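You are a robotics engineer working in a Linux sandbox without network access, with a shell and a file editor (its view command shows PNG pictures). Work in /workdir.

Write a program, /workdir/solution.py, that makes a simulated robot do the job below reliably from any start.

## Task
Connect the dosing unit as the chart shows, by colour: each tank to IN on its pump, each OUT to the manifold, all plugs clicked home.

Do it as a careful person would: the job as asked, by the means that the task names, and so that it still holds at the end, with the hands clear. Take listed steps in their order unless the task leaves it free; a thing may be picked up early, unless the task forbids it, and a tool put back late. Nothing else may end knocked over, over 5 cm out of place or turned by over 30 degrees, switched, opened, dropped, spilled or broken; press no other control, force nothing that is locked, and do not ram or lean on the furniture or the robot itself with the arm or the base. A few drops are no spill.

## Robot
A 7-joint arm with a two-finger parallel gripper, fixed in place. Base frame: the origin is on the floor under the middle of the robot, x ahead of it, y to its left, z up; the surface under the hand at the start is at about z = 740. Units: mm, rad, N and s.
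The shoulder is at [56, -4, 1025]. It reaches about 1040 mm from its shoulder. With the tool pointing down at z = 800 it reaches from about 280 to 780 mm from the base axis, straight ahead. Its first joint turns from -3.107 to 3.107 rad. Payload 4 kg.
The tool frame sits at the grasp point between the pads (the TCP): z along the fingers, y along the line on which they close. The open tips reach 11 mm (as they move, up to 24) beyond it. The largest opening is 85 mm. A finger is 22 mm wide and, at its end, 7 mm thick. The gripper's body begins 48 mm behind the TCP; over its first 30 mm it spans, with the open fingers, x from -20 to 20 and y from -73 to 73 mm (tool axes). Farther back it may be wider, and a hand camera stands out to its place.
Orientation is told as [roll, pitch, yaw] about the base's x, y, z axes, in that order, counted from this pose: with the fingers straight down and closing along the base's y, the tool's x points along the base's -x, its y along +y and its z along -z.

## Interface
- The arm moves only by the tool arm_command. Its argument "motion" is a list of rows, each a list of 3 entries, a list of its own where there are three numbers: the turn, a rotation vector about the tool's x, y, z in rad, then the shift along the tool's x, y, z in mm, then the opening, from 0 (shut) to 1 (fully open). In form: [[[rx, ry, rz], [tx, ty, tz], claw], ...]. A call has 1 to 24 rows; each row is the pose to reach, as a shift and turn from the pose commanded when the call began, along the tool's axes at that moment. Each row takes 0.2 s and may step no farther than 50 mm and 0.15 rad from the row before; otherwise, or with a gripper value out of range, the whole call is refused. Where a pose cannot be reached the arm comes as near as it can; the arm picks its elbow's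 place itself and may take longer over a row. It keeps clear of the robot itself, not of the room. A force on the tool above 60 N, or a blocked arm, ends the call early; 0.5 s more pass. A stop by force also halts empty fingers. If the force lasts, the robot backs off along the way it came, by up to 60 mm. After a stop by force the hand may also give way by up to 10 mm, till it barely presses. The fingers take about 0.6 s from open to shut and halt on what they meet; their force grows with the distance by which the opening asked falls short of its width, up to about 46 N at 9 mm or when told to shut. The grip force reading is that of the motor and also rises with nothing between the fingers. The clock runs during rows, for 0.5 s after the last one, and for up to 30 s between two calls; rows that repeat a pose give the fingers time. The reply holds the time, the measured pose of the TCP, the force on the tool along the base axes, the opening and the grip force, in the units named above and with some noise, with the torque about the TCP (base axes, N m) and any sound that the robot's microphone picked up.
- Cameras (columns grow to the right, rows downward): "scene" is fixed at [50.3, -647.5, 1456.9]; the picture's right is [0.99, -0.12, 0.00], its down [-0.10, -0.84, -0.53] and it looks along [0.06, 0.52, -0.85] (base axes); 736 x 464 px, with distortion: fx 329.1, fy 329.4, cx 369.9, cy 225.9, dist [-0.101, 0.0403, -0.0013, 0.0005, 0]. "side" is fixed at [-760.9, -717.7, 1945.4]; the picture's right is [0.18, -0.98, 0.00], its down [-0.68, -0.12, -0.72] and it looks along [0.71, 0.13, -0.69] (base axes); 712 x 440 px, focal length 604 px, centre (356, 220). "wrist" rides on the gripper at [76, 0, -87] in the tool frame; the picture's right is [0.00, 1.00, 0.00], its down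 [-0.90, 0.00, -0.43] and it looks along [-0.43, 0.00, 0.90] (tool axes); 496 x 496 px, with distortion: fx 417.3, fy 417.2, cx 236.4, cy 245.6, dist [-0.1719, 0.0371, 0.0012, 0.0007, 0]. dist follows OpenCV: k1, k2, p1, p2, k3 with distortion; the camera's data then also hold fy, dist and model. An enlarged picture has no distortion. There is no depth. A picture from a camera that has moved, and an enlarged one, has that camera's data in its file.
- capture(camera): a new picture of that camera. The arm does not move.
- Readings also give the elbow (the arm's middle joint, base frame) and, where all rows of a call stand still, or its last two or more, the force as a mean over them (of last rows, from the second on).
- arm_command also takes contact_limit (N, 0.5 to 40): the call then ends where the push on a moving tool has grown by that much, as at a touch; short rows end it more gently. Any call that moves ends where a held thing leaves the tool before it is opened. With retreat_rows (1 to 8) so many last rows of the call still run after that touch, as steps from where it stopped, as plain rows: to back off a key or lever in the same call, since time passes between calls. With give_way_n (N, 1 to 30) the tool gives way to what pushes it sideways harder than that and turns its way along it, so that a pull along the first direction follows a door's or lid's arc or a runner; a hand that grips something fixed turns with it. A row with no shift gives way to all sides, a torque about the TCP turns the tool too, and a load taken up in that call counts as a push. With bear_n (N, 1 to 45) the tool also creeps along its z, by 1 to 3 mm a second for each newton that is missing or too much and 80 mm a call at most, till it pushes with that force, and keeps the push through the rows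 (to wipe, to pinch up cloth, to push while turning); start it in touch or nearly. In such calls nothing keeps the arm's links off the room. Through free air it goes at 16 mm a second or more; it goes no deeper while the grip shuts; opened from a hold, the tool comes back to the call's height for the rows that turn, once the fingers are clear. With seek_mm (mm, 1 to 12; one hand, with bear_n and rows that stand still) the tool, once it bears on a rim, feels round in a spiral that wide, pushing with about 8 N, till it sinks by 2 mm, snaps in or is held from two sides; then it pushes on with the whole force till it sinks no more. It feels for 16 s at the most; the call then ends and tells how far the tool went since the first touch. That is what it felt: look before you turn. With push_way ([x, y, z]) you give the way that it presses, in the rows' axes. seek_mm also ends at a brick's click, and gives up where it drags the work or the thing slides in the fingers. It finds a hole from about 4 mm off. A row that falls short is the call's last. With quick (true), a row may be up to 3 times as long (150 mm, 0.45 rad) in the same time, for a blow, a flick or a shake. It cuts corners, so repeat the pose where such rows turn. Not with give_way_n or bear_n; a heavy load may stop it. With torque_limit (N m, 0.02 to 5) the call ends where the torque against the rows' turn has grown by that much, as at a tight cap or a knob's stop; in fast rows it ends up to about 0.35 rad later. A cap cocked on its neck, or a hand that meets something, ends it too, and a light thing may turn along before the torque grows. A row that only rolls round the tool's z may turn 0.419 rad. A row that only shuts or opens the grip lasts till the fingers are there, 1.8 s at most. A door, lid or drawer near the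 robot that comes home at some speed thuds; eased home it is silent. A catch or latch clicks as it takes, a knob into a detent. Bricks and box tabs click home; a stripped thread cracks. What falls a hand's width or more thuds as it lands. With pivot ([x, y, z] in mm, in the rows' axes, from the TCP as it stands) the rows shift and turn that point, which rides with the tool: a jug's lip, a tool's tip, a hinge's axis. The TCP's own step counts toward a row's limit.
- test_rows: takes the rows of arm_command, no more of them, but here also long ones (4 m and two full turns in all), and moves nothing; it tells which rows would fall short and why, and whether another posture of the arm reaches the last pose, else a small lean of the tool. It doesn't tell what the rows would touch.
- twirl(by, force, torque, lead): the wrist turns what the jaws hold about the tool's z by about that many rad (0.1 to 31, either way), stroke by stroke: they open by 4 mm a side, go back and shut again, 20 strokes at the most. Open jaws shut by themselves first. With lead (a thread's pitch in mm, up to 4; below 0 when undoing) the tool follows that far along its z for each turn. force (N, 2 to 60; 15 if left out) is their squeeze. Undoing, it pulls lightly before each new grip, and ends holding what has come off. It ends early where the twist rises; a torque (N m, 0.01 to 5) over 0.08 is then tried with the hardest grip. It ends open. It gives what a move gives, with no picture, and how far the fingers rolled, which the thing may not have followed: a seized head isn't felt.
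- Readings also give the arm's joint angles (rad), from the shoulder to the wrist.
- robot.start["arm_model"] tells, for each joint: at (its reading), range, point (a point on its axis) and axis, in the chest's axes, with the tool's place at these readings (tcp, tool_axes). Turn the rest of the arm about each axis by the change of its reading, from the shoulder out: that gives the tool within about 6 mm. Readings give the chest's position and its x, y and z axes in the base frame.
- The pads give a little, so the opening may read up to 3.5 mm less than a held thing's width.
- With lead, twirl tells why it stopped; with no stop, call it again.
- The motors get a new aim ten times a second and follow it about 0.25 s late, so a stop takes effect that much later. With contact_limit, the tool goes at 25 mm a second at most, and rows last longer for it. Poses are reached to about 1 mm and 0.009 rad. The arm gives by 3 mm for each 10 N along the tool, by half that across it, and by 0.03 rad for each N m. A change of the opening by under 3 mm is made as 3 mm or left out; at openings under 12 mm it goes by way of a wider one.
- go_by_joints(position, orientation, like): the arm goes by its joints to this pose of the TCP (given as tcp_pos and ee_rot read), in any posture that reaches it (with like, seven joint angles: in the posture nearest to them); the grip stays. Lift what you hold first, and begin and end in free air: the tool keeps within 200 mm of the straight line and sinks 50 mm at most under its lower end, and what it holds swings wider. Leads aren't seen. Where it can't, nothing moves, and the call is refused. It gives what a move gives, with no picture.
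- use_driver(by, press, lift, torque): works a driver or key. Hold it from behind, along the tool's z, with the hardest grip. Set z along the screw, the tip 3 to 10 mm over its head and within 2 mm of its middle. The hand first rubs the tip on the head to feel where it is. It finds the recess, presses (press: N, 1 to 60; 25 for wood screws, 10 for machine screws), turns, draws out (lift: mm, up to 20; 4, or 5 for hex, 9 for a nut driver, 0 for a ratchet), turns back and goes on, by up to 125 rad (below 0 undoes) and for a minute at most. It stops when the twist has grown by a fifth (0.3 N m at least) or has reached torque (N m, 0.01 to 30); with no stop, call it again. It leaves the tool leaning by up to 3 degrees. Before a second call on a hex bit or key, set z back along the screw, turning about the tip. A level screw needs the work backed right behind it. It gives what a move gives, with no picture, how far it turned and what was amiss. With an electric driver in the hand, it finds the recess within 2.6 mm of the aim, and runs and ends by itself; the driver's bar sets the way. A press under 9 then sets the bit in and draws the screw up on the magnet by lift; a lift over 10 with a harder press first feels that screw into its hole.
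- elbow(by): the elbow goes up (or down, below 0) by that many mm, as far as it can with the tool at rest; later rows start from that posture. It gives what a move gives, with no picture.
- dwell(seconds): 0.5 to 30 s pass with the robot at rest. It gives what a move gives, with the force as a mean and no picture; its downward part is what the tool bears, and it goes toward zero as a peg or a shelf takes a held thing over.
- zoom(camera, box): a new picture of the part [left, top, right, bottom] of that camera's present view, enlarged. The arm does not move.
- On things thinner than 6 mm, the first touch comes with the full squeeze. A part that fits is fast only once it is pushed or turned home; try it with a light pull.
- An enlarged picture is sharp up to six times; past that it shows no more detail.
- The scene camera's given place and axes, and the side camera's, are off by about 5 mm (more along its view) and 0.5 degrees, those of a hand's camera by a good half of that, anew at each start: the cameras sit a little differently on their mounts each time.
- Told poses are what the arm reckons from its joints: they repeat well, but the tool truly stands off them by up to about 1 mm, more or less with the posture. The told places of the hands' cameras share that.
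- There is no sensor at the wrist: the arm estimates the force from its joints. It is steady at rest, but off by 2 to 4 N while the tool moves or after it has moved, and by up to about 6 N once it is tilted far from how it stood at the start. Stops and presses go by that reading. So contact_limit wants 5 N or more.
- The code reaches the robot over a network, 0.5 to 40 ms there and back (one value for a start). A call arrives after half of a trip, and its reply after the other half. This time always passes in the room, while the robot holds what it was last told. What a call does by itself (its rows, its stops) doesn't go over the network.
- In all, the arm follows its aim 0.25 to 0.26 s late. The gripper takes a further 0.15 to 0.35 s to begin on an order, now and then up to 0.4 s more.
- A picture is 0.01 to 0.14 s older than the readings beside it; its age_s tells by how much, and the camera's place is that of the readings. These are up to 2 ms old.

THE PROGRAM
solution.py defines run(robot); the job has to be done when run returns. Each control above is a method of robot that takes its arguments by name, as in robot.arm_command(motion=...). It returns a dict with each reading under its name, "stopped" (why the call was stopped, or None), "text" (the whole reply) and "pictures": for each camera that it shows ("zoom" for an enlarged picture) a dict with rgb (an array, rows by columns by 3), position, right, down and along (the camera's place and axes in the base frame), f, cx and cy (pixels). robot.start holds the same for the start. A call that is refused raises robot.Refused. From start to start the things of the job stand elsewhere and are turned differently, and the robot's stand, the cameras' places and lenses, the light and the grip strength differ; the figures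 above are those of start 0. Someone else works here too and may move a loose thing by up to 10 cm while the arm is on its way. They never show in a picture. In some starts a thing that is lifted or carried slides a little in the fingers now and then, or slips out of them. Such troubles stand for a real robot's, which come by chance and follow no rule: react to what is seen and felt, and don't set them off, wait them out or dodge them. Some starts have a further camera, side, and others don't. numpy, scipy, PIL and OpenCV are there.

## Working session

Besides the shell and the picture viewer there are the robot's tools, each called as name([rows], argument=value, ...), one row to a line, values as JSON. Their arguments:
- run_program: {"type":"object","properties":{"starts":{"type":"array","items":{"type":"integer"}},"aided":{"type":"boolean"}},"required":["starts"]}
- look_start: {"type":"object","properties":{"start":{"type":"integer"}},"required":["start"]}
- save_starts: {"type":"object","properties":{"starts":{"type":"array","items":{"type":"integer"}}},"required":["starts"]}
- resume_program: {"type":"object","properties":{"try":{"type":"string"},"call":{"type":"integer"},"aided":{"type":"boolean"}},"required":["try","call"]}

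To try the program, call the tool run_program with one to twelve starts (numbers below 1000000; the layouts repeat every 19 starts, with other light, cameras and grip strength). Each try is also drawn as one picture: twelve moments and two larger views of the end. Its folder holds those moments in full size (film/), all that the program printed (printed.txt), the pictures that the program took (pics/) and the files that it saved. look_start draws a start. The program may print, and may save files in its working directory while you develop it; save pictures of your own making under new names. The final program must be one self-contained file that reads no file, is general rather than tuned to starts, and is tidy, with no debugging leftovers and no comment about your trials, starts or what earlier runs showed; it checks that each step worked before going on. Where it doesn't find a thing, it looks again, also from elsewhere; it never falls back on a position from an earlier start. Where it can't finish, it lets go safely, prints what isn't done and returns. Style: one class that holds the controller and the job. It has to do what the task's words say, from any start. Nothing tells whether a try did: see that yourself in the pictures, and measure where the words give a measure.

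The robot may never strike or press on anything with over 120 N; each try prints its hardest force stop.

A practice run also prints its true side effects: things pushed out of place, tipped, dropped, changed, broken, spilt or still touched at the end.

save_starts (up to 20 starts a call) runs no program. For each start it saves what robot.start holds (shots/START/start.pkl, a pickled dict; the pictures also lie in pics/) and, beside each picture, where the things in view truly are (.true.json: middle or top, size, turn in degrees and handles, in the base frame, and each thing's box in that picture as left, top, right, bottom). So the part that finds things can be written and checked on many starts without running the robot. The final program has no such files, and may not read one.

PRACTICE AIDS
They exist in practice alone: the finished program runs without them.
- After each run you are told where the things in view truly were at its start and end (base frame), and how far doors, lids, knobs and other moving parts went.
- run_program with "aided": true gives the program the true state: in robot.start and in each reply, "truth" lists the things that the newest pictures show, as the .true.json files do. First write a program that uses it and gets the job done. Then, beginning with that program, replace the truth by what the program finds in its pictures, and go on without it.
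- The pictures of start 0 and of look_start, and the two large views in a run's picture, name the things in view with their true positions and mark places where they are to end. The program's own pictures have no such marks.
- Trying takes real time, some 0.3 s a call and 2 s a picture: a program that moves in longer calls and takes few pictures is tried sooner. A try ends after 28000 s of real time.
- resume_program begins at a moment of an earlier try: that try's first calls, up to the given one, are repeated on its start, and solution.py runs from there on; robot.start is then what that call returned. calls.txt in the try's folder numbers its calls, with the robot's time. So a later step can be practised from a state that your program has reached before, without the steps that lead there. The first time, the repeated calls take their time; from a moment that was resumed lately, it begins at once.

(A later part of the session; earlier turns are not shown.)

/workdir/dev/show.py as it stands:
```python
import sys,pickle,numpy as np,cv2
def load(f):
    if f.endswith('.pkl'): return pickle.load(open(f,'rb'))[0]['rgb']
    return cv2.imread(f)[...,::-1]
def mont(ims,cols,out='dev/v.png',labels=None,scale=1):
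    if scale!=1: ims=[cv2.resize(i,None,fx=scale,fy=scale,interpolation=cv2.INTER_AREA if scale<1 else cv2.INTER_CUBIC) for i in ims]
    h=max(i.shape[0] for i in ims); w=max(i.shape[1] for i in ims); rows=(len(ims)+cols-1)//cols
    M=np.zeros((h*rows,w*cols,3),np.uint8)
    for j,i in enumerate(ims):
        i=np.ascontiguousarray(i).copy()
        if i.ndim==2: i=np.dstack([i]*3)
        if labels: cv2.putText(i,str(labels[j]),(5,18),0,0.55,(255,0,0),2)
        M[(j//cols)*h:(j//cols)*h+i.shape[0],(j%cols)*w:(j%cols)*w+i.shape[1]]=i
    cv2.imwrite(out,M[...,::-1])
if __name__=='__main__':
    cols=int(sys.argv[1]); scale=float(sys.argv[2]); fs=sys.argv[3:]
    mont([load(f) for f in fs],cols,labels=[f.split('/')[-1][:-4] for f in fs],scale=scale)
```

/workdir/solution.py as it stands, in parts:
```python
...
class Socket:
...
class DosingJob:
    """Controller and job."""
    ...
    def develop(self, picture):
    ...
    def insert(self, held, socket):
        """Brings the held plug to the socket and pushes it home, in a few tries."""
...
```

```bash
            cost = (self.reluctance(plug.centre) + 0.4 * plug.covered
                    + 1.0 * (self.crowding(self.plug_grip(plug), picture, others) > 8))
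            if isinstance(plug.mate, Socket):
                yield cost - 10, plug, plug.mate.partner
            elif plug.mate or plug.colour not in begun:
                here = self.to_unit(plug.centre)[0]
                there = self.to_unit(plug.mate.centre)[0] if plug.mate else here
                for socket in self.sockets:
                    if socket.colour == plug.colour and not (socket.filled or socket.partner.filled):
                        near, far = self.to_unit(socket.place)[0], self.to_unit(socket.partner.place)[0]
                        yield (cost + 2 * (plug.mate is None) + 4 * ((far - near) * self.hose_side(plug) < 0)
                               + abs(near - here) / 250 + abs(near + far - here - there) / 400
                               + 0.6 * (self.route(plug, socket) is None), plug, socket)

    @staticmethod
    def hose_side(plug):
        """Whether a plug's hose bends round to its right (1) or its left (-1); 0 if unknown."""
        if plug.hose is None:
            return 0
        legs = np.diff(plug.hose, axis=0)
        return np.sign(wrap(np.diff(np.arctan2(legs[:, 1], legs[:, 0]))).sum())

    def advance(self, thorough):
        """Looks at the bench and puts one plug in, or moves one to where it can be taken."""
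        plugs, pictures = self.survey(thorough)
        options = list(self.choices(plugs, pictures))
        if not options:
            raise Trouble("found no plug to go on with")
        _, plug, socket = min(options, key=lambda option: option[0])
        try:
            plug, others, picture = self.inspect(plug)
            route = self.route(plug, socket, self.is_pinned(plug, picture))
            if (route and self.crowding(self.plug_grip(plug), picture, others) <= 8
                    and self.reluctance(plug.centre) < 1.5):
                self.connect(plug, socket, picture, route)
            else:
                self.relocate(plug, socket, others, pictures + [picture])
        except Trouble:
            self.setbacks.append(plug.centre)
            raise

    def run(self):
        self.calibrate(self.find_sockets())
        failures = 0
        for _ in range(40):
            if all(socket.filled for socket in self.sockets) or failures > 3:
                break
            try:
                self.advance(thorough=failures > 1)
                failures = 0
            except Trouble as trouble:
                print(f"Trying again: {trouble}.")
                failures += 1
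                self.put_down()
        self.look_down(self.from_unit(357, 150, 0), 500)
E
cat > src/z_run.py <<'E'


def run(robot):
    DosingJob(robot).run()
E
python3 - <<'E'
s=open('/workdir/src/a_head.py').read()
s=s.replace("from dataclasses import dataclass\n","from dataclasses import dataclass, replace\n")
open('/workdir/src/a_head.py','w').write(s)
s=open('/workdir/src/c_unit.py').read()
s=s.replace('''        self.gaze = axes.T @ picture["along"]
''','''        self.camera_axes = {name: axes.T @ picture[name] for name in ("right", "down", "along")}
        self.lens = {name: picture[name] for name in ("f", "fy", "cx", "cy", "dist") if name in picture}
        self.picture_size = np.array(picture["rgb"].shape[1::-1])
''')
s=s.replace('''gaze = np.arctan2(-self.gaze[0], self.gaze[2])''','''gaze = np.arctan2(-self.camera_axes["along"][0], self.camera_axes["along"][2])''')
open('/workdir/src/c_unit.py','w').write(s)
E
cat > dev/z_dbg.py <<'E'


# ---- DEV HARNESS
import pickle as _pk, time as _tm
np.set_printoptions(precision=1, suppress=True, linewidth=200)
def _d(job, v):
    if isinstance(v, Plug):
        m = v.mate
        return '%s%s/%d°%s' % (COLOURS[v.colour][0], job.to_unit(v.centre).round().astype(int).tolist(), np.degrees(wrap(v.yaw - job.facing)),
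            '' if m is None else ('>S' if isinstance(m, Socket) else '>%d' % job.to_unit(m.centre)[0])) + ' s%.2f' % v.score
    if isinstance(v, Socket): return str(v)
    if isinstance(v, Grip): return 'grip%s w%d lean%d' % (job.to_unit(v.place).round().astype(int).tolist(), v.width, np.degrees(np.arcsin(-v.axes[2, 0])))
    if isinstance(v, float): return '%.2f' % v
    return None
class _Rob:
    def __init__(s, r): s.r = r; s.start = r.start; s.Refused = r.Refused; s.n = 0; s.t = 0
    def __getattr__(s, k):
        f = getattr(s.r, k)
        def g(**kw):
            s.n += 1; rep = f(**kw); s.t = rep.get('clock', s.t)
            st = rep.get('stopped')
            if rep.get('heard') or (st and 'contact_limit' not in kw and 'seek_mm' not in kw): print('   #%d %s heard=%s stopped=%s F=%s' % (s.n, k, rep.get('heard'), st, rep.get('force')))
            return rep
        return g
def _wrap(name, post=None, pre=True):
    f = getattr(DosingJob, name)
    def g(job, *a, **k):
        if pre: print('#%d t%.0f %s %s' % (job.robot.n + 1, job.robot.t, name, ' '.join(x for x in (_d(job, v) for v in a) if x)))
        r = f(job, *a, **k)
        if post: post(job, a, r)
        return r
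    setattr(DosingJob, name, g)
def _state(job):
    d = {k: v for k, v in job.__dict__.items() if k not in ('robot', 'sockets', 'state')}
    d['sockets'] = [(s.colour, s.role, s.place, s.filled) for s in job.sockets]
    return d
def _save(job, *_): _pk.dump(_state(job), open('job_%04d.pkl' % job.robot.n, 'wb'))
def _sv(job, a, r):
    print('   ', ' | '.join(_d(job, p) for p in sorted(r[0], key=lambda p: job.to_unit(p.centre)[0]))); _save(job)
def _mh(job, a, r):
    c0, a0 = a[0]; c, ax = r; top = np.cross(a0, [0, 1, 0]); d = c - c0
    print('    #%d held d(along,top,side)=%.1f %.1f %.1f pitch %.1f yaw %.1f w=%.1f' % (job.robot.n, d @ a0, d @ top, d[1], np.degrees(ax @ top), np.degrees(ax[1]), job.state['grip_width']))
def _ph(job, a, r):
    p, R = job.pose(); held, s = a[:2]; tip = job.to_unit(p + R @ (held[0] + 28 * held[1])) - job.to_unit(s.place)
    print('    #%d push %s tip(along,out,up)=%s F=%s %s' % (job.robot.n, r, tip, np.array(job.state['force']) @ job.unit_axes, str(job.state['stopped'])[:110]))
_f_ph = DosingJob.push_home
def _ph0(job, held, s, *a):
    p, R = job.pose(); print('    touch tip=%s' % (job.to_unit(p + R @ (held[0] + 28 * held[1])) - job.to_unit(s.place)))
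    return _f_ph(job, held, s, *a)
DosingJob.push_home = _ph0
_wrap('calibrate', lambda j, a, r: (print('    err', j.camera_error * [1, 1, 1, 1000, 1000, 1000], 'bench %.1f dist %.0f facing %.0f' % (j.bench, j.origin @ j.inward[:2], np.degrees(j.facing))), _save(j)))
_wrap('survey', _sv); _wrap('connect'); _wrap('relocate'); _wrap('put_down')
_wrap('good_spots', lambda j, a, r: print('    spots', ' | '.join(_d(j, p) for p in r[:3])), False)
_wrap('take_hold', lambda j, a, r: print('    #%d %s dz %.1f width %.1f' % (j.robot.n, _d(j, a[0]), j.pose()[0][2] - a[0].place[2], j.state['grip_width'])), False)
_wrap('fit_plug', lambda j, a, r: len(a[1]) > 1 and print('    #%d 2view %s moved %s pitch %.0f' % (j.robot.n, _d(j, r), j.to_unit(r.centre) - j.to_unit(a[0].centre), np.degrees(r.axis[2]))), False)
_wrap('measure_held', _mh, False); _wrap('push_home', _ph, False)
_wrap('seat_gap', lambda j, a, r: print('    #%d gap %s %s' % (j.robot.n, a[1], r if r is None else round(r, 1))), False)
def run(robot):
    job = DosingJob(_Rob(robot))
    try:
        job.run()
    finally:
        print('END t%.0f cpu %.0f filled %d' % (job.robot.t, _tm.process_time(), sum(s.filled for s in job.sockets)))
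E
cat > dev/build.sh <<'E'
cd /workdir; cat src/[a-y]_*.py src/z_run.py > solution.py; [ "$1" = dbg ] && cat dev/z_dbg.py >> solution.py; python3 -m py_compile solution.py; wc -l solution.py
E
sh dev/build.sh && cat > dev/t3.py <<'E'
from off import *
import time
for run in sys.argv[1:]:
    job,fs=load(run)
    for i,s in enumerate(job.sockets): s.partner=job.sockets[i^1]
    job.setbacks=[]
    pics=[job.develop(loadpic(f)) for f in fs[-3:]]
    t0=time.time()
    si=[(np.linalg.norm(pl.centre[:2]-job.camera(p)[0][:2]),pl) for p in pics for pl in job.find_plugs(p)]
    plugs=job.distinct([p for _,p in sorted(si,key=lambda s:s[0])]); t1=time.time()
    job.pair_up(plugs,pics); t2=time.time()
    ch=sorted(job.choices(plugs,pics),key=lambda c:c[0]); t3=time.time()
    print(run,len(plugs),'min score %.2f'%min(p.score for p in plugs),'t %.1f %.1f %.1f'%(t1-t0,t2-t1,t3-t2))
    print('  ',' '.join('%s%d>%s(c%.1f)'%(S.COLOURS[p.colour][0],job.to_unit(p.centre)[0],p.mate and int(job.to_unit(p.mate.centre)[0]),p.covered) for p in sorted(plugs,key=lambda p:job.to_unit(p.centre)[0])))
    print('  ',[(round(float(c),1),int(job.to_unit(p.centre)[0]),str(s)) for c,p,s in ch[:4]])
    c,p,s=ch[-1]; t0=time.time(); sp=job.good_spots(p,s,job.free_room(p,[o for o in plugs if o is not p],pics)); t1=time.time(); g=job.spare_grips(p,[],pics[1])
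    print('  ',job.to_unit(p.centre),[(job.to_unit(q.centre)[:2].round().tolist(),round(q.score,1)) for q in sp],'%.1f %.1f'%(t1-t0,time.time()-t1))
E
python3 dev/t3.py runs/008_*
```

```text
1348 solution.py
runs/008_start21 12 min score 0.68 t 1.1 2.7 0.4
   b73>161(c0.0) b161>73(c0.0) g196>284(c0.0) y240>330(c0.0) g284>196(c0.0) y330>240(c0.0) y422>501(c0.0) y501>422(c0.0) g554>657(c0.0) b597>687(c1.4) g657>554(c0.0) b687>597(c1.4)
   [(0.2, 554, 'green OUT'), (0.3, 657, 'green manifold'), (0.4, 422, 'yellow OUT'), (0.4, 501, 'yellow manifold')]
   [687.39  52.19   8.  ] [([717.0, 90.0], np.float64(-2.0)), ([717.0, 120.0], np.float64(-2.2)), ([727.0, 90.0], np.float64(-2.2)), ([747.0, 90.0], np.float64(-2.3)), ([707.0, 150.0], np.float64(-2.4))] 0.1 0.3
runs/008_start26 12 min score 0.84 t 1.4 2.6 0.4
   b104>166(c3.1) y142>233(c2.1) b166>104(c3.1) y233>142(c2.1) g379>None(c0.0) y428>512(c1.0) g469>None(c0.0) y512>428(c1.0) g557>None(c0.0) g642>None(c0.0) b728>814(c0.0) b814>728(c0.0)
   [(0.8, 512, 'yellow manifold'), (0.8, 428, 'yellow OUT'), (1.3, 233, 'yellow IN'), (1.8, 814, 'blue manifold')]
   [814.11  58.54   8.  ] [([774.0, 80.0], np.float64(-2.7)), ([694.0, 130.0], np.float64(-2.7)), ([684.0, 100.0], np.float64(-2.8)), ([704.0, 160.0], np.float64(-2.8)), ([674.0, 90.0], np.float64(-2.8))] 0.1 0.3
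runs/008_start31 12 min score 0.79 t 1.0 2.6 0.4
   b-15>70(c2.7) b70>-15(c2.7) y139>220(c0.0) g203>291(c0.0) y220>139(c0.0) g291>203(c0.0) y424>532(c0.0) y532>424(c0.0) g582>651(c4.3) g651>582(c4.3) b745>833(c0.0) b833>745(c0.0)
   [(0.5, 424, 'yellow OUT'), (0.5, 203, 'green tank'), (0.8, 139, 'yellow IN'), (0.8, 139, 'yellow tank')]
   [-15.13  90.77   8.  ] [([-15.0, 90.0], np.float64(-1.7)), ([15.0, 90.0], np.float64(-1.9)), ([-5.0, 120.0], np.float64(-2.0)), ([-35.0, 110.0], np.float64(-2.0)), ([25.0, 120.0], np.float64(-2.0))] 0.1 0.3
runs/008_start32 11 min score 0.80 t 0.9 2.1 0.3
   b-27>58(c0.0) b58>-27(c0.0) y145>None(c0.0) y221>None(c0.0) y348>None(c0.0) y452>None(c0.0) g460>None(c0.0) g556>None(c0.0) g626>None(c0.0) b792>868(c0.0) b868>792(c0.0)
   [(1.5, -27, 'blue tank'), (2.0, 792, 'blue manifold'), (2.3, 868, 'blue manifold'), (2.3, 58, 'blue IN')]
   [-27.81  61.8    8.  ] [([-18.0, 90.0], np.float64(-2.0)), ([-48.0, 90.0], np.float64(-2.1)), ([2.0, 110.0], np.float64(-2.2)), ([-28.0, 120.0], np.float64(-2.2)), ([-18.0, 90.0], np.float64(-2.3))] 0.1 0.3
runs/008_start34 12 min score 0.84 t 1.2 2.5 0.4
   b2>87(c0.0) b87>2(c0.0) y194>232(c0.0) y232>194(c0.0) g255>344(c3.2) g344>255(c3.2) y434>517(c0.0) g481>567(c0.0) y517>434(c0.0) g567>481(c0.0) b608>697(c0.0) b697>608(c0.0)
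   [(0.4, 517, 'yellow manifold'), (0.5, 434, 'yellow OUT'), (0.7, 194, 'yellow IN'), (0.7, 697, 'blue manifold')]
   [255.84 106.6    8.  ] [([286.0, 110.0], np.float64(-1.4)), ([286.0, 80.0], np.float64(-1.7)), ([286.0, 140.0], np.float64(-1.7)), ([306.0, 90.0], np.float64(-1.8)), ([286.0, 90.0], np.float64(-1.9))] 0.1 0.3
runs/008_start36 12 min score 0.77 t 1.0 2.5 0.3
   b14>104(c0.0) b104>14(c0.0) y152>238(c0.0) y238>152(c0.0) g296>379(c0.0) g379>296(c0.0) y417>503(c0.0) y503>417(c0.0) g543>633(c0.0) g633>543(c0.0) b701>790(c0.0) b790>701(c0.0)
   [(0.2, 543, 'green OUT'), (0.4, 379, 'green IN'), (0.4, 238, 'yellow IN'), (0.4, 633, 'green manifold')]
   [790.85  52.47   8.  ] [([771.0, 90.0], np.float64(-2.1)), ([771.0, 90.0], np.float64(-2.4)), ([771.0, 90.0], np.float64(-2.6)), ([751.0, 70.0], np.float64(-2.8)), ([751.0, 110.0], np.float64(-3.0))] 0.7 0.3
```

```bash
cd /workdir
sh dev/build.sh dbg
```

```text
1411 solution.py
```

run_program(starts=[21])

```text
start 21: the program ran to its end; ended at 1531 s after 804 calls; force stops 1, the hardest at 84 N; side effects: none; picture: runs/009_start21/film.png
truly, at the start (base frame, mm): blue hose middle [16.0, 446.0, 743.0]; blue hose plug middle [96.0, 549.0, 748.0], turned -58.0 degrees; blue hose plug middle [143.0, 472.0, 748.0], turned -58.0 degrees; yellow hose middle [200.0, 354.0, 744.0]; yellow hose plug middle [254.0, 472.0, 748.0], turned -45.0 degrees; yellow hose plug middle [318.0, 408.0, 748.0], turned -45.0 degrees; green hose middle [199.0, 442.0, 746.0]; green hose plug middle [273.0, 553.0, 748.0], turned -58.0 degrees; green hose plug middle [321.0, 476.0, 748.0], turned -58.0 degrees; yellow hose middle [331.0, 317.0, 744.0]; yellow hose plug middle [435.0, 395.0, 748.0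], turned -74.0 degrees; yellow hose plug middle [461.0, 308.0, 748.0], turned -74.0 degrees; green hose middle [432.0, 204.0, 746.0]; green hose plug middle [528.0, 301.0, 748.0], turned -63.0 degrees; green hose plug middle [565.0, 192.0, 749.0], turned -75.0 degrees; blue hose middle [525.0, 161.0, 744.0]
truly, at the end (base frame, mm): blue hose middle [271.0, 504.0, 767.0]; blue hose plug middle [243.0, 673.0, 785.0], turned -43.0 degrees; blue hose plug middle [441.0, 475.0, 785.0], turned -46.0 degrees; yellow hose middle [416.0, 335.0, 765.0]; yellow hose plug middle [408.0, 507.0, 785.0], turned -42.0 degrees; yellow hose plug middle [570.0, 322.0, 750.0], turned -54.0 degrees; green hose middle [338.0, 439.0, 764.0]; green hose plug middle [306.0, 610.0, 785.0], turned -43.0 degrees; green hose plug middle [507.0, 409.0, 785.0], turned -47.0 degrees; yellow hose middle [400.0, 267.0, 752.0]; yellow hose plug middle [422.0, 401.0, 751.0], turned -14.0 degrees; yellow hose plug middle [520.0, 310.0, 748.0], turned -43.0 degrees; green hose middle [457.0, 269.0, 757.0]; green hose plug middle [537.0, 371.0, 784.0], turned -46.0 degrees; green hose plug middle [552.0, 330.0, 749.0], turned -34.0 degrees; blue hose middle [478.0, 287.0, 766.0]
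d
    spots y[421, 230, 8]/-45° s-1.88 | y[321, 210, 8]/-29° s-2.28 | y[311, 240, 8]/-29° s-2.29
    #660 grip[430, 232, 25] w6 lean0 dz 0.1 width 4.8
#666 t1268 survey 
    y[387, 100, 8]/20°>513 s0.82 | y[442, 239, 8]/-64°>S s0.73 | y[514, 148, 8]/-25°>387 s0.68
#672 t1276 connect y[441, 239, 8]/-64°>S s0.95 yellow manifold
    #675 2view y[441, 239, 8]/-64°>S s0.70 moved [ 0.2 -0.1 -0. ] pitch -4
    #680 grip[428, 246, 27] w16 lean32 dz -0.5 width 16.0
    #689 held d(along,top,side)=1.5 -0.0 -0.3 pitch -3.0 yaw 0.6 w=15.6
    touch tip=[-0.4 -6.8 -0.9]
   #693 arm_command heard=snap stopped=stopped in row 3: it sank and bears again, or is held from two sides; the commanded pose is now the measured one F=[-2.3, -2.9, 0.4]
    #693 push True tip(along,out,up)=[ -0.5 -17.3  -2.4] F=[0.4 3.7 0.4] stopped in row 3: it sank and bears again, or is held from two sides; the commanded pose is now the measured o
    #697 gap yellow manifold 0.7
#698 t1328 survey 
    y[392, 89, 8]/34°>515 s0.78 | y[515, 151, 8]/143°>391 s0.72 | g[561, 18, 8]/9° s0.70
#713 t1350 connect y[391, 89, 8]/36°>515 s0.95 yellow IN
Trying again: found no free way for the arm.
#714 t1351 put_down 
#714 t1351 survey 
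    y[392, 89, 8]/38°>514 s0.75 | y[515, 151, 8]/138°>391 s0.68 | g[560, 18, 8]/10° s0.71
#726 t1370 relocate g[561, 18, 8]/8° s0.82 green OUT
    spots g[651, 140, 8]/0° s-1.64 | g[671, 120, 8]/0° s-1.67 | g[691, 90, 8]/0° s-1.71
Trying again: found no free way for the arm.
#727 t1373 put_down 
#727 t1373 survey 
    y[392, 89, 8]/39°>515 s0.74 | y[515, 152, 8]/-31°>392 s0.58 | g[561, 18, 8]/9° s0.69
#757 t1427 relocate g[561, 18, 8]/8° s0.82 green OUT
    spots g[651, 140, 8]/0° s-1.64 | g[671, 120, 8]/0° s-1.67 | g[691, 90, 8]/0° s-1.71
    #764 grip[569, 63, 27] w6 lean20 dz -0.8 width 4.0
   #767 go_by_joints heard=pop stopped=the force on the tool passed its limit at 84 N (the readings are from after the stop); the commanded pose is now the measured one F=[-1.4, 3.6, -3.1]
Trying again: a move stopped: the force on the tool passed its limit at 84 N (the readings are from after the stop); the commanded pose is now the measured one.
#768 t1445 put_down 
#772 t1450 survey 
    y[412, 79, 8]/39°>543 s0.80 | y[544, 75, 8]/1°>411 s0.68 | y[549, 115, 8]/-6° s0.59 | g[552, 39, 8]/9°>555 s0.72 | g[555, 102, 8]/4°>552 s0.60 | y[569, 31, 8]/-9° s0.66
Trying again: a plug is no longer where it was seen.
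#802 t1528 put_down 
END t1532 cpu 130 filled 8
```

```bash
cd /workdir; cut -c1-210 runs/009_start21/printed.txt | sed 's/stopped in row.*//; s/stopped=stopped.*//' | head -170
```

```text
#13 t13 calibrate 
    err [ 1.5  1.5 -3.4 -2.8  1.5 -0.2] bench 740.4 dist 659 facing 45
#40 t50 survey 
    b[74, 208, 8]/-13°>161 s0.75 | b[162, 227, 8]/-12°>73 s0.81 | g[196, 80, 8]/-13°>284 s0.71 | y[241, 148, 8]/0°>330 s0.77 | g[284, 98, 8]/-11°>196 s0.60 | y[331, 148, 8]/0°>240 s0.79 | y[334, 227, 8]/-8° s0.
#52 t97 connect g[555, 76, 8]/-18°>657 s0.90 green OUT
    #58 2view g[555, 76, 5]/-18°>657 s0.79 moved [ 0.2 -0.3 -2.6] pitch 5
    #63 grip[550, 89, 27] w16 lean32 dz -0.6 width 16.0
    #69 held d(along,top,side)=3.0 1.4 -0.4 pitch 1.0 yaw 0.4 w=16.0
    touch tip=[-0.6 -9.1 -0.2]
    #73 push False tip(along,out,up)=[ -0.7 -13.1  -1.3] F=[ 3.1 11.  -2.5] None
   #75 arm_command heard=None stopped=
Trying again: the plug is not seen in the fingers.
#78 t150 put_down 
#80 t152 survey 
    b[74, 207, 8]/-14°>161 s0.79 | b[162, 227, 8]/-13°>74 s0.83 | g[196, 80, 8]/-12°>284 s0.71 | y[241, 148, 8]/0°>330 s0.79 | g[285, 99, 8]/-11°>196 s0.63 | y[331, 148, 8]/0°>240 s0.80 | y[423, 75, 8]/-28°>501
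#92 t196 connect g[196, 79, 8]/-14°>284 s0.75 green tank
    #97 2view g[197, 78, 6]/-13°>284 s0.79 moved [ 0.2 -1.2 -1.9] pitch -2
    #102 grip[193, 92, 27] w16 lean32 dz -0.7 width 16.0
    #107 held d(along,top,side)=2.8 0.9 -0.5 pitch 0.7 yaw -0.2 w=16.0
    touch tip=[-0.3 -8.2 -0.2]
   #111 arm_command heard=snap stopped=
    #111 push True tip(along,out,up)=[ -0.2 -18.6  -3.4] F=[-0.5  4.5  1. ] 
    #115 gap green tank 0.2
#116 t230 survey 
    b[74, 207, 8]/-14° s0.77 | b[162, 227, 8]/-15° s0.80 | y[240, 149, 8]/1°>330 s0.85 | g[312, 72, 8]/-27°>S s0.69 | y[330, 148, 8]/1°>240 s0.85 | y[334, 229, 8]/-8° s0.57
#124 t241 connect g[312, 70, 8]/-25°>S s0.85 green IN
    #130 2view g[312, 70, 6]/-26°>S s0.78 moved [-0.1 -0.1 -2.1] pitch 4
    #135 grip[306, 82, 27] w16 lean32 dz -0.4 width 15.6
    #142 held d(along,top,side)=1.0 1.7 -0.5 pitch 1.5 yaw -0.2 w=15.6
    touch tip=[ 0.1 -5.9 -0. ]
   #146 arm_command heard=snap stopped=
    #146 push True tip(along,out,up)=[  0.1 -21.5  -2.8] F=[1.3 3.5 0. ] 
    #150 gap green IN -0.1
#151 t282 survey 
    b[74, 207, 8]/-15°>161 s0.75 | b[161, 227, 8]/-13°>74 s0.77 | y[240, 149, 8]/0°>330 s0.79 | y[330, 149, 8]/0°>240 s0.71 | y[335, 225, 8]/-7° s0.55 | y[422, 75, 8]/-29°>501 s0.78 | y[501, 118, 8]/-28°>421 s0
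#165 t306 connect b[74, 206, 8]/-13°>161 s0.96 blue tank
    #168 2view b[74, 206, 6]/-13°>161 s0.74 moved [-0.2 -0.3 -1.9] pitch 4
    #173 grip[71, 220, 27] w16 lean32 dz -0.5 width 16.0
    #179 held d(along,top,side)=0.1 1.8 -0.6 pitch 0.7 yaw 0.4 w=16.0
    touch tip=[ 0.2 -5.5 -0.4]
   #183 arm_command heard=snap stopped=
    #183 push True tip(along,out,up)=[  0.3 -15.2  -1.5] F=[ 1.8  4.2 -0.5] 
    #187 gap blue tank 0.2
#188 t338 survey 
    b[226, 176, 8]/-61°>S s0.81 | y[259, 147, 8]/-4°>330 s0.80 | y[330, 148, 8]/1°>259 s0.76 | y[334, 226, 8]/-8° s0.55
#195 t348 connect b[227, 175, 8]/-62°>S s0.96 blue IN
    #198 2view b[227, 175, 7]/-63°>S s0.75 moved [ 0. -0. -1.] pitch -0
    #203 grip[214, 182, 27] w16 lean32 dz -0.6 width 16.0
    #211 held d(along,top,side)=2.5 -0.1 -0.5 pitch 1.9 yaw 0.3 w=15.6
    touch tip=[-0.1 -7.5 -0.2]
   #215 arm_command heard=snap stopped=
    #215 push True tip(along,out,up)=[ -0.2 -22.9  -3.1] F=[-0.8  0.8 -1.2] 
    #219 gap blue IN -0.0
#220 t387 survey 
    y[263, 146, 8]/-6°>330 s0.66 | y[331, 149, 8]/0°>262 s0.71 | y[334, 231, 8]/170° s0.54 | y[422, 75, 8]/-29°>501 s0.78 | y[502, 118, 8]/-30°>422 s0.65 | b[598, 60, 8]/4°>687 s0.80 | g[669, 125, 8]/-43° s0.73
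#236 t424 connect b[687, 51, 8]/6°>597 s0.90 blue manifold
    #242 2view b[687, 51, 8]/5°>597 s0.85 moved [ 0.   0.1 -0.1] pitch -3
    #247 grip[688, 65, 27] w16 lean32 dz -0.5 width 16.0
    #253 held d(along,top,side)=2.3 -0.4 -0.4 pitch 1.3 yaw 0.5 w=16.0
    touch tip=[-0.3 -7.7 -0.4]
    #257 push False tip(along,out,up)=[  0.1 -11.4  -1.5] F=[-5.9  2.3 -1.8] None
    #261 held d(along,top,side)=2.6 -0.8 0.1 pitch -2.2 yaw 0.6 w=16.0
    touch tip=[ 0.  -8.4 -0.3]
   #265 arm_command heard=snap stopped=
    #265 push True tip(along,out,up)=[ -0.2 -19.3  -2.6] F=[-0.4  2.4 -0.9] 
    #269 gap blue manifold 0.1
#270 t485 survey 
    y[331, 148, 8]/-1° s0.65 | y[502, 118, 8]/-28° s0.66 | b[582, 53, 8]/5°>S s0.77 | g[670, 124, 8]/-44° s0.55
#278 t498 connect b[582, 53, 8]/5°>S s0.83 blue OUT
    #284 2view b[582, 52, 8]/5°>S s0.85 moved [-0.2 -0.8 -0.2] pitch -3
    #289 grip[583, 67, 27] w16 lean32 dz 0.4 width 15.6
    #296 held d(along,top,side)=2.3 -1.2 -0.3 pitch 1.2 yaw 0.2 w=15.6
    touch tip=[-0.2 -6.7 -0.2]
   #300 arm_command heard=snap stopped=
    #300 push True tip(along,out,up)=[ -0.4 -22.7  -2.7] F=[0.2 4.2 1.3] 
    #304 gap blue OUT 0.4
#305 t542 survey 
    y[262, 147, 8]/-7°>330 s0.66 | y[331, 149, 8]/1°>261 s0.67 | y[334, 226, 8]/-8° s0.56 | y[422, 74, 8]/-27°>500 s0.67 | y[501, 118, 8]/-28°>422 s0.67
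#320 t576 relocate y[331, 148, 8]/0°>261 s0.73 yellow IN
    spots y[301, 210, 8]/-15° s-0.85 | y[301, 240, 8]/-29° s-1.28 | y[201, 210, 8]/0° s-1.39
Trying again: the fingers shut to 8.0 mm instead of 6 mm.
#328 t592 put_down 
#330 t594 survey 
    y[262, 147, 8]/-9°>331 s0.63 | y[332, 148, 8]/-2°>262 s0.66 | y[334, 227, 8]/-8° s0.57 | y[422, 75, 8]/-29°>501 s0.67 | y[502, 117, 8]/-29°>422 s0.72
#342 t639 relocate y[262, 150, 8]/-10°>331 s0.61 yellow OUT
    spots y[282, 210, 8]/-15° s-0.67 | y[252, 210, 8]/-15° s-0.73 | y[222, 210, 8]/0° s-0.89
    #347 grip[256, 189, 25] w6 lean0 dz -0.4 width 4.4
#355 t660 survey 
    y[264, 187, 8]/1°>331 s0.83 | y[332, 159, 8]/1°>263 s0.70 | y[339, 209, 8]/-4° s0.54 | y[422, 74, 8]/-27°>501 s0.67 | y[502, 117, 8]/-28°>422 s0.73
#367 t705 connect y[264, 188, 8]/0°>331 s0.95 yellow OUT
    #372 2view y[264, 188, 8]/0°>331 s0.85 moved [ 0.1  0.4 -0.1] pitch -3
    #377 grip[264, 202, 27] w16 lean32 dz -0.5 width 16.0
    #383 held d(along,top,side)=3.2 -0.6 -0.2 pitch 1.7 yaw 0.2 w=16.0
    touch tip=[-0.6 -7.2  0.7]
   #387 arm_command heard=snap stopped=
    #387 push True tip(along,out,up)=[ -0.3 -23.6  -3.2] F=[-0.8  4.2  0. ] 
    #391 gap yellow OUT -0.2
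#392 t758 survey 
    y[369, 165, 8]/-35° s0.53 | y[388, 131, 8]/152° s0.55 | y[403, 95, 8]/-3°>S s0.54 | y[423, 75, 8]/-29°>500 s0.53 | y[500, 119, 8]/-28°>422 s0.54
#400 t771 relocate y[400, 93, 8]/-23°>S s0.70 yellow manifold
    spots y[560, 110, 8]/-15° s-1.51 | y[410, 190, 8]/-29° s-1.63 | y[580, 90, 8]/-15° s-1.66
    #405 grip[320, 228, 25] w6 lean0 dz 0.4 width 5.2
#414 t796 survey 
    y[429, 67, 8]/-6°>S s0.67 | y[480, 101, 8]/-49°>500 s0.87 | y[501, 118, 8]/-27°>479 s0.66 | g[642, 89, 8]/-36° s0.54
#423 t809 relocate y[429, 67, 8]/-6°>S s0.63 yellow manifold
    spots y[559, 100, 8]/0° s-1.24 | y[569, 90, 8]/-29° s-1.58 | y[579, 80, 8]/0° s-1.58
    #428 grip[393, 172, 25] w6 lean0 dz 0.1 width 5.6
#436 t832 survey 
    y[518, 117, 8]/34°>602 s0.87 | y[569, 120, 8]/-6°>S s0.81 | y[603, 114, 8]/-27°>518 s0.61 | g[642, 27, 8]/-23° s0.70
#442 t853 relocate y[568, 120, 8]/-5°>S s0.95 yellow manifold
    spots y[568, 70, 8]/-15° s-1.37 | y[558, 90, 8]/15° s-1.65 | y[568, 70, 8]/-45° s-2.03
    #447 grip[569, 111, 25] w16 lean0 dz -0.6 width 16.0
#455 t873 survey 
    y[459, 98, 8]/35°>558 s0.83 | y[559, 91, 8]/11°>458 s0.72 | y[587, 88, 8]/-49°>S s0.70 | g[632, 28, 8]/-13° s0.69
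#461 t882 relocate y[586, 89, 8]/-47°>S s0.93 yellow manifold
    spots y[416, 250, 8]/-59° s-3.02 | y[386, 250, 8]/-45° s-3.06 | y[436, 170, 8]/-29° s-3.88
    #468 grip[593, 83, 25] w16 lean0 dz -0.2 width 15.6
#477 t919 survey 
    y[444, 224, 8]/-71°>S s0.79 | y[458, 98, 8]/38°>557 s0.59 | y[558, 89, 8]/10°>457 s0.85
#483 t928 connect y[444, 224, 8]/-71°>S s0.95 yellow manifold
    #486 2view y[444, 224, 7]/-72°>S s0.81 moved [-0.1  0.  -0.6] pitch -2
    #491 grip[430, 228, 27] w16 lean32 dz -0.2 width 16.0
    #500 held d(along,top,side)=4.2 -1.0 -0.4 pitch 1.7 yaw 0.9 w=16.0
    touch tip=[-0.3 -8.2 -0.6]
    #504 push False tip(along,out,up)=[ -0.2 -10.3   5.5] F=[-3.8  8.2 -2.4] None
Trying again: the plug has slid too far in the fingers.
#509 t985 put_down 
#513 t992 survey 
    y[456, 100, 8]/36°>559 s0.83 | y[559, 90, 8]/9°>456 s0.76 | y[584, 94, 8]/-52°>S s0.69 | g[639, 36, 8]/-20° s0.69
#519 t1002 relocate y[584, 95, 8]/-45°>S s0.75 yellow manifold
    spots y[444, 240, 8]/-59° s-2.69 | y[454, 200, 8]/-45° s-2.81 | y[404, 240, 8]/-45° s-2.92
    #524 grip[543, 135, 25] w6 lean0 dz 0.0 width 4.0
   #527 go_by_joints heard=None stopped=the arm was blocked; the commanded pose is now the measured one F=[12.5, -1.7, -3.9]
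Trying again: a move stopped: the arm was blocked; the commanded pose is now the measured one.
#528 t1019 put_down 
#532 t1026 survey 
    y[436, 121, 8]/48°>S s0.71 | y[464, 99, 8]/-22°>526 s0.82 | y[527, 96, 8]/17°>464 s0.85 | g[553, 14, 8]/16° s0.69
#562 t1087 relocate y[433, 119, 8]/46°>S s0.63 yellow manifold
    spots y[373, 200, 8]/45° s-2.00 | y[423, 250, 8]/59° s-2.16 | y[383, 240, 8]/59° s-2.25
    #569 grip[442, 176, 25] w6 lean0 dz 0.0 width 4.4
#577 t1125 survey 
    y[433, 124, 8]/35°>527 s0.64 | y[434, 139, 8]/-35°>S s0.72 | y[527, 95, 8]/18°>432 s0.86 | g[554, 14, 8]/16° s0.70
#586 t1140 connect y[440, 144, 8]/-39°>S s0.79 yellow manifold
    #592 2view y[439, 145, -5]/-33°>S s0.41 moved [ -0.8   0.4 -13.3] pitch 12
    #597 grip[431, 157, 27] w16 lean32 dz -0.4 width 15.6
Trying again: the plug is not seen in the fingers.
#606 t1170 put_down 
#610 t1178 survey 
   #610 go_by_joints heard=None stopped=the arm was blocked (hand on something outside); the commanded pose is now the measured one F=[-1.1, 5.5, -3.6]
   #611 go_by_joints heard=thud stopped=None F=[2.5, 0.1, -1.0]
    y[427, 129, 8]/47°>527 s0.71 | y[528, 95, 8]/18°>427 s0.84 | g[560, 15, 8]/7° s0.69 | y[564, 207, 8]/-63°>S s0.77
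#617 t1189 relocate y[565, 208, 8]/-63°>S s0.86 yellow manifold
    spots y[435, 210, 8]/-45° s-1.92 | y[415, 190, 8]/-45° s-2.15 | y[415, 230, 8]/-45° s-2.15
    #622 grip[505, 233, 25] w6 lean0 dz 0.1 width 4.0
#630 t1211 survey 
    y[409, 129, 8]/49°>529 s0.76 | y[489, 221, 8]/-59°>S s0.81 | y[530, 100, 8]/4°>408 s0.84
#636 t1220 relocate y[489, 221, 8]/-59°>S s0.93 yellow manifold
    spots y[419, 210, 8]/-45° s-1.45 | y[399, 230, 8]/-45° s-1.64 | y[399, 190, 8]/-45° s-1.68
    #641 grip[497, 217, 25] w16 lean0 dz -0.2 width 15.6
#649 t1240 survey 
    y[387, 101, 8]/18°>512 s0.81 | y[462, 208, 8]/-50°>S s0.60 | y[513, 148, 8]/-26°>386 s0.70
#655 t1248 relocate y[461, 208, 8]/-51°>S s0.83 yellow manifold
    spots y[421, 230, 8]/-45° s-1.88 | y[321, 210, 8]/-29° s-2.28 | y[311, 240, 8]/-29° s-2.29
    #660 grip[430, 232, 25] w6 lean0 dz 0.1 width 4.8
#666 t1268 survey 
    y[387, 100, 8]/20°>513 s0.82 | y[442, 239, 8]/-64°>S s0.73 | y[514, 148, 8]/-25°>387 s0.68
#672 t1276 connect y[441, 239, 8]/-64°>S s0.95 yellow manifold
    #675 2view y[441, 239, 8]/-64°>S s0.70 moved [ 0.2 -0.1 -0. ] pitch -4
    #680 grip[428, 246, 27] w16 lean32 dz -0.5 width 16.0
    #689 held d(along,top,side)=1.5 -0.0 -0.3 pitch -3.0 yaw 0.6 w=15.6
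```

View /workdir/runs/009_start21/film.png

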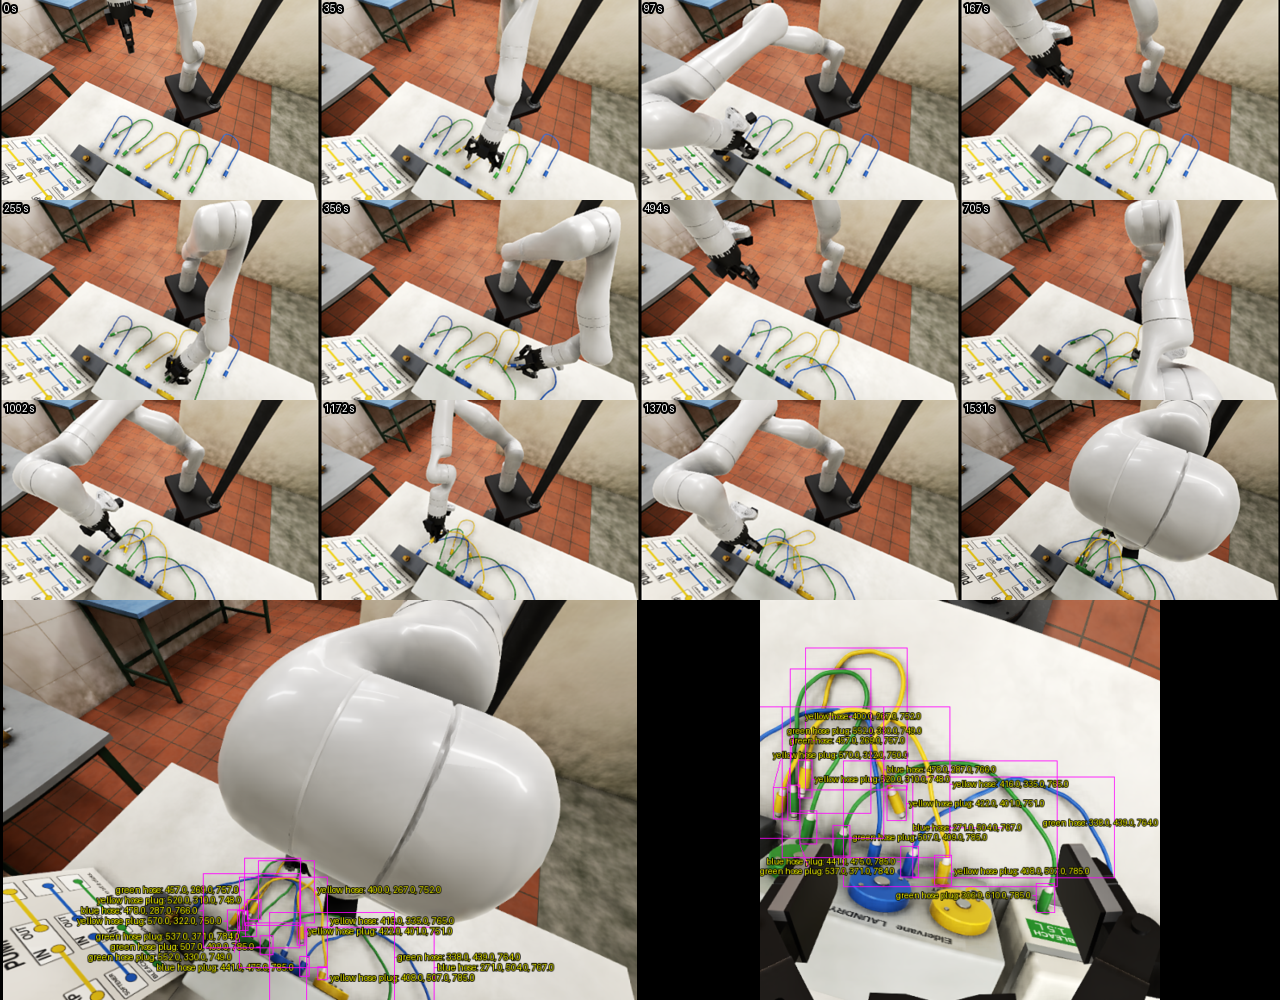

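```bash
cd /workdir
sed -n '70,78p;254,266p;501,506p' runs/009_start21/calls.txt | cut -c1-330; ls runs/009_start21/pics | sed -n '20,50p' | grep png | tr '\n' ' '; ls runs/009_start21 | head -5
```

```text
70 125.1 s arm_command
71 126.2 s arm_command
72 128.9 s arm_command
73 145.6 s arm_command
74 147.9 s arm_command
75 148.9 s arm_command
76 149.9 s dwell
77 149.9 s zoom
78 151.1 s arm_command
254 446.9 s arm_command
255 447.8 s arm_command
256 450.8 s arm_command
257 467.9 s arm_command
258 470.2 s arm_command
259 471.6 s arm_command
260 472.6 s dwell
261 472.6 s zoom
262 474.0 s arm_command
263 474.9 s arm_command
264 477.6 s arm_command
265 481.8 s arm_command
266 482.9 s arm_command
501 959.9 s arm_command
502 960.8 s arm_command
503 963.5 s arm_command
504 980.2 s arm_command
505 982.5 s arm_command
506 983.8 s arm_command
028_wrist.png 037_wrist.png 043_wrist.png 048_wrist.png 052_wrist.png 055_wrist.png 059_wrist.png 063_wrist.png 072_wrist.png 085_zoom.png 094_zoom.png 100_wrist.png 103_wrist.png 107_wrist.png 110_wrist.png 117_wrist.png calls.txt
film
film.png
job_0039.pkl
job_0048.pkl
```

View /workdir/start0/pics/000_side.png

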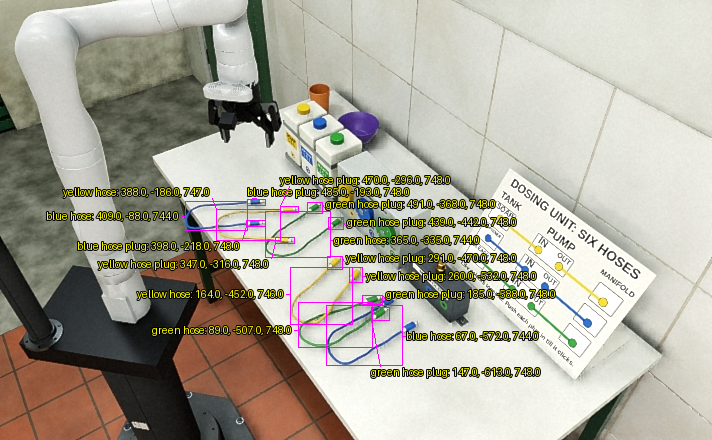

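```bash
cd /workdir && cat > dev/off.py <<'E'
import sys,json,glob,pickle,os,re; sys.path.insert(0,'/workdir/dev'); sys.path.insert(0,'/workdir')
import numpy as np, cv2
from show import mont
import types
S=types.ModuleType('S'); sys.modules['S']=S
exec(compile(''.join(open(f).read() for f in sorted(glob.glob('/workdir/src/*.py'))),'solution.py','exec'),S.__dict__)
np.set_printoptions(precision=2, suppress=True, linewidth=170)
class Fake:
    def __init__(s,start): s.start=start
def loadpic(f):
    d=json.load(open(f[:-4]+'.json')); d={k:(np.array(v) if isinstance(v,list) else v) for k,v in d.items()}
    d['rgb']=cv2.imread(f)[...,::-1].copy(); d['name']=os.path.basename(f); return d
def pics(run,kind=''):
    fs=[f for f in glob.glob(run+'/pics/*.png') if ('wrist' in f or 'zoom' in f) and '/000_' not in f and kind in f]
    return sorted(fs,key=lambda f:int(os.path.basename(f).split('_')[0]))
def load(run,call=0):
    """job as saved at the last dump at or before call (first dump if none)"""
    n=int(re.search(r'start(\d+)',run).group(1))
    st=pickle.load(open(f'/workdir/shots/{n%19}/start.pkl','rb'))
    st['pictures']['wrist']=loadpic(run+'/pics/000_wrist.png')
    job=S.DosingJob(Fake(st))
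    ds=sorted(glob.glob(run+'/job*.pkl')); ok=[f for f in ds if f.endswith('job.pkl') or int(f[-8:-4])<=call] or ds[:1]
    if ok:
        d=pickle.load(open(ok[-1],'rb')); socks=d.pop('sockets'); job.__dict__.update(d)
        job.sockets=[S.Socket(**s) if isinstance(s,dict) else S.Socket(*s) for s in socks]
        for i,s in enumerate(job.sockets): s.partner=job.sockets[i^1]
    return job,pics(run)
def bycall(run):
    """call number -> picture file"""
    cs=[int(l.split()[0]) for l in open(run+'/calls.txt') if l.split()[-1] in('capture','zoom')]
    return dict(zip(cs,pics(run)))
def toolpose(job,p):
    A=np.column_stack([job.camera_axes[k] for k in('right','down','along')])
    return A
def truth(run):
    n=int(re.search(r'start(\d+)',run).group(1))
    return json.load(open(f'/workdir/shots/{n%19}/pics/000_side.true.json'))['things']
E
cat > dev/t4.py <<'E'
from off import *
run='runs/009_start21'; job,fs=load(run); bc=bycall(run); print(len(bc),len(fs))
print(json.load(open(bc[69][:-4]+'.json')))
ims=[]
for c,col,(al,tp,sd,pi) in [(69,2,(3,1.4,-.4,1)),(107,2,(2.8,.9,-.5,.7)),(179,1,(.1,1.8,-.6,.7)),(383,0,(3.2,-.6,-.2,1.7))]:
    p=job.develop(loadpic(bc[c])); im=cv2.resize(p['rgb'],None,fx=1,fy=1)
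    ims.append(im)
    ims.append((p['tint'][col]*255).astype(np.uint8))
mont(ims[0::2]+ims[1::2],4,scale=0.75)
E
python3 dev/t4.py
```

```text
140 140
{'position': [421.1, 255.2, 871.4], 'right': [-0.7063, 0.708, -0.002], 'down': [0.3781, 0.3794, 0.8444], 'along': [0.5986, 0.5957, -0.5356], 'f': 1001.0, 'cx': 261.7, 'cy': 116.7, 'age_s': 0.019}
```

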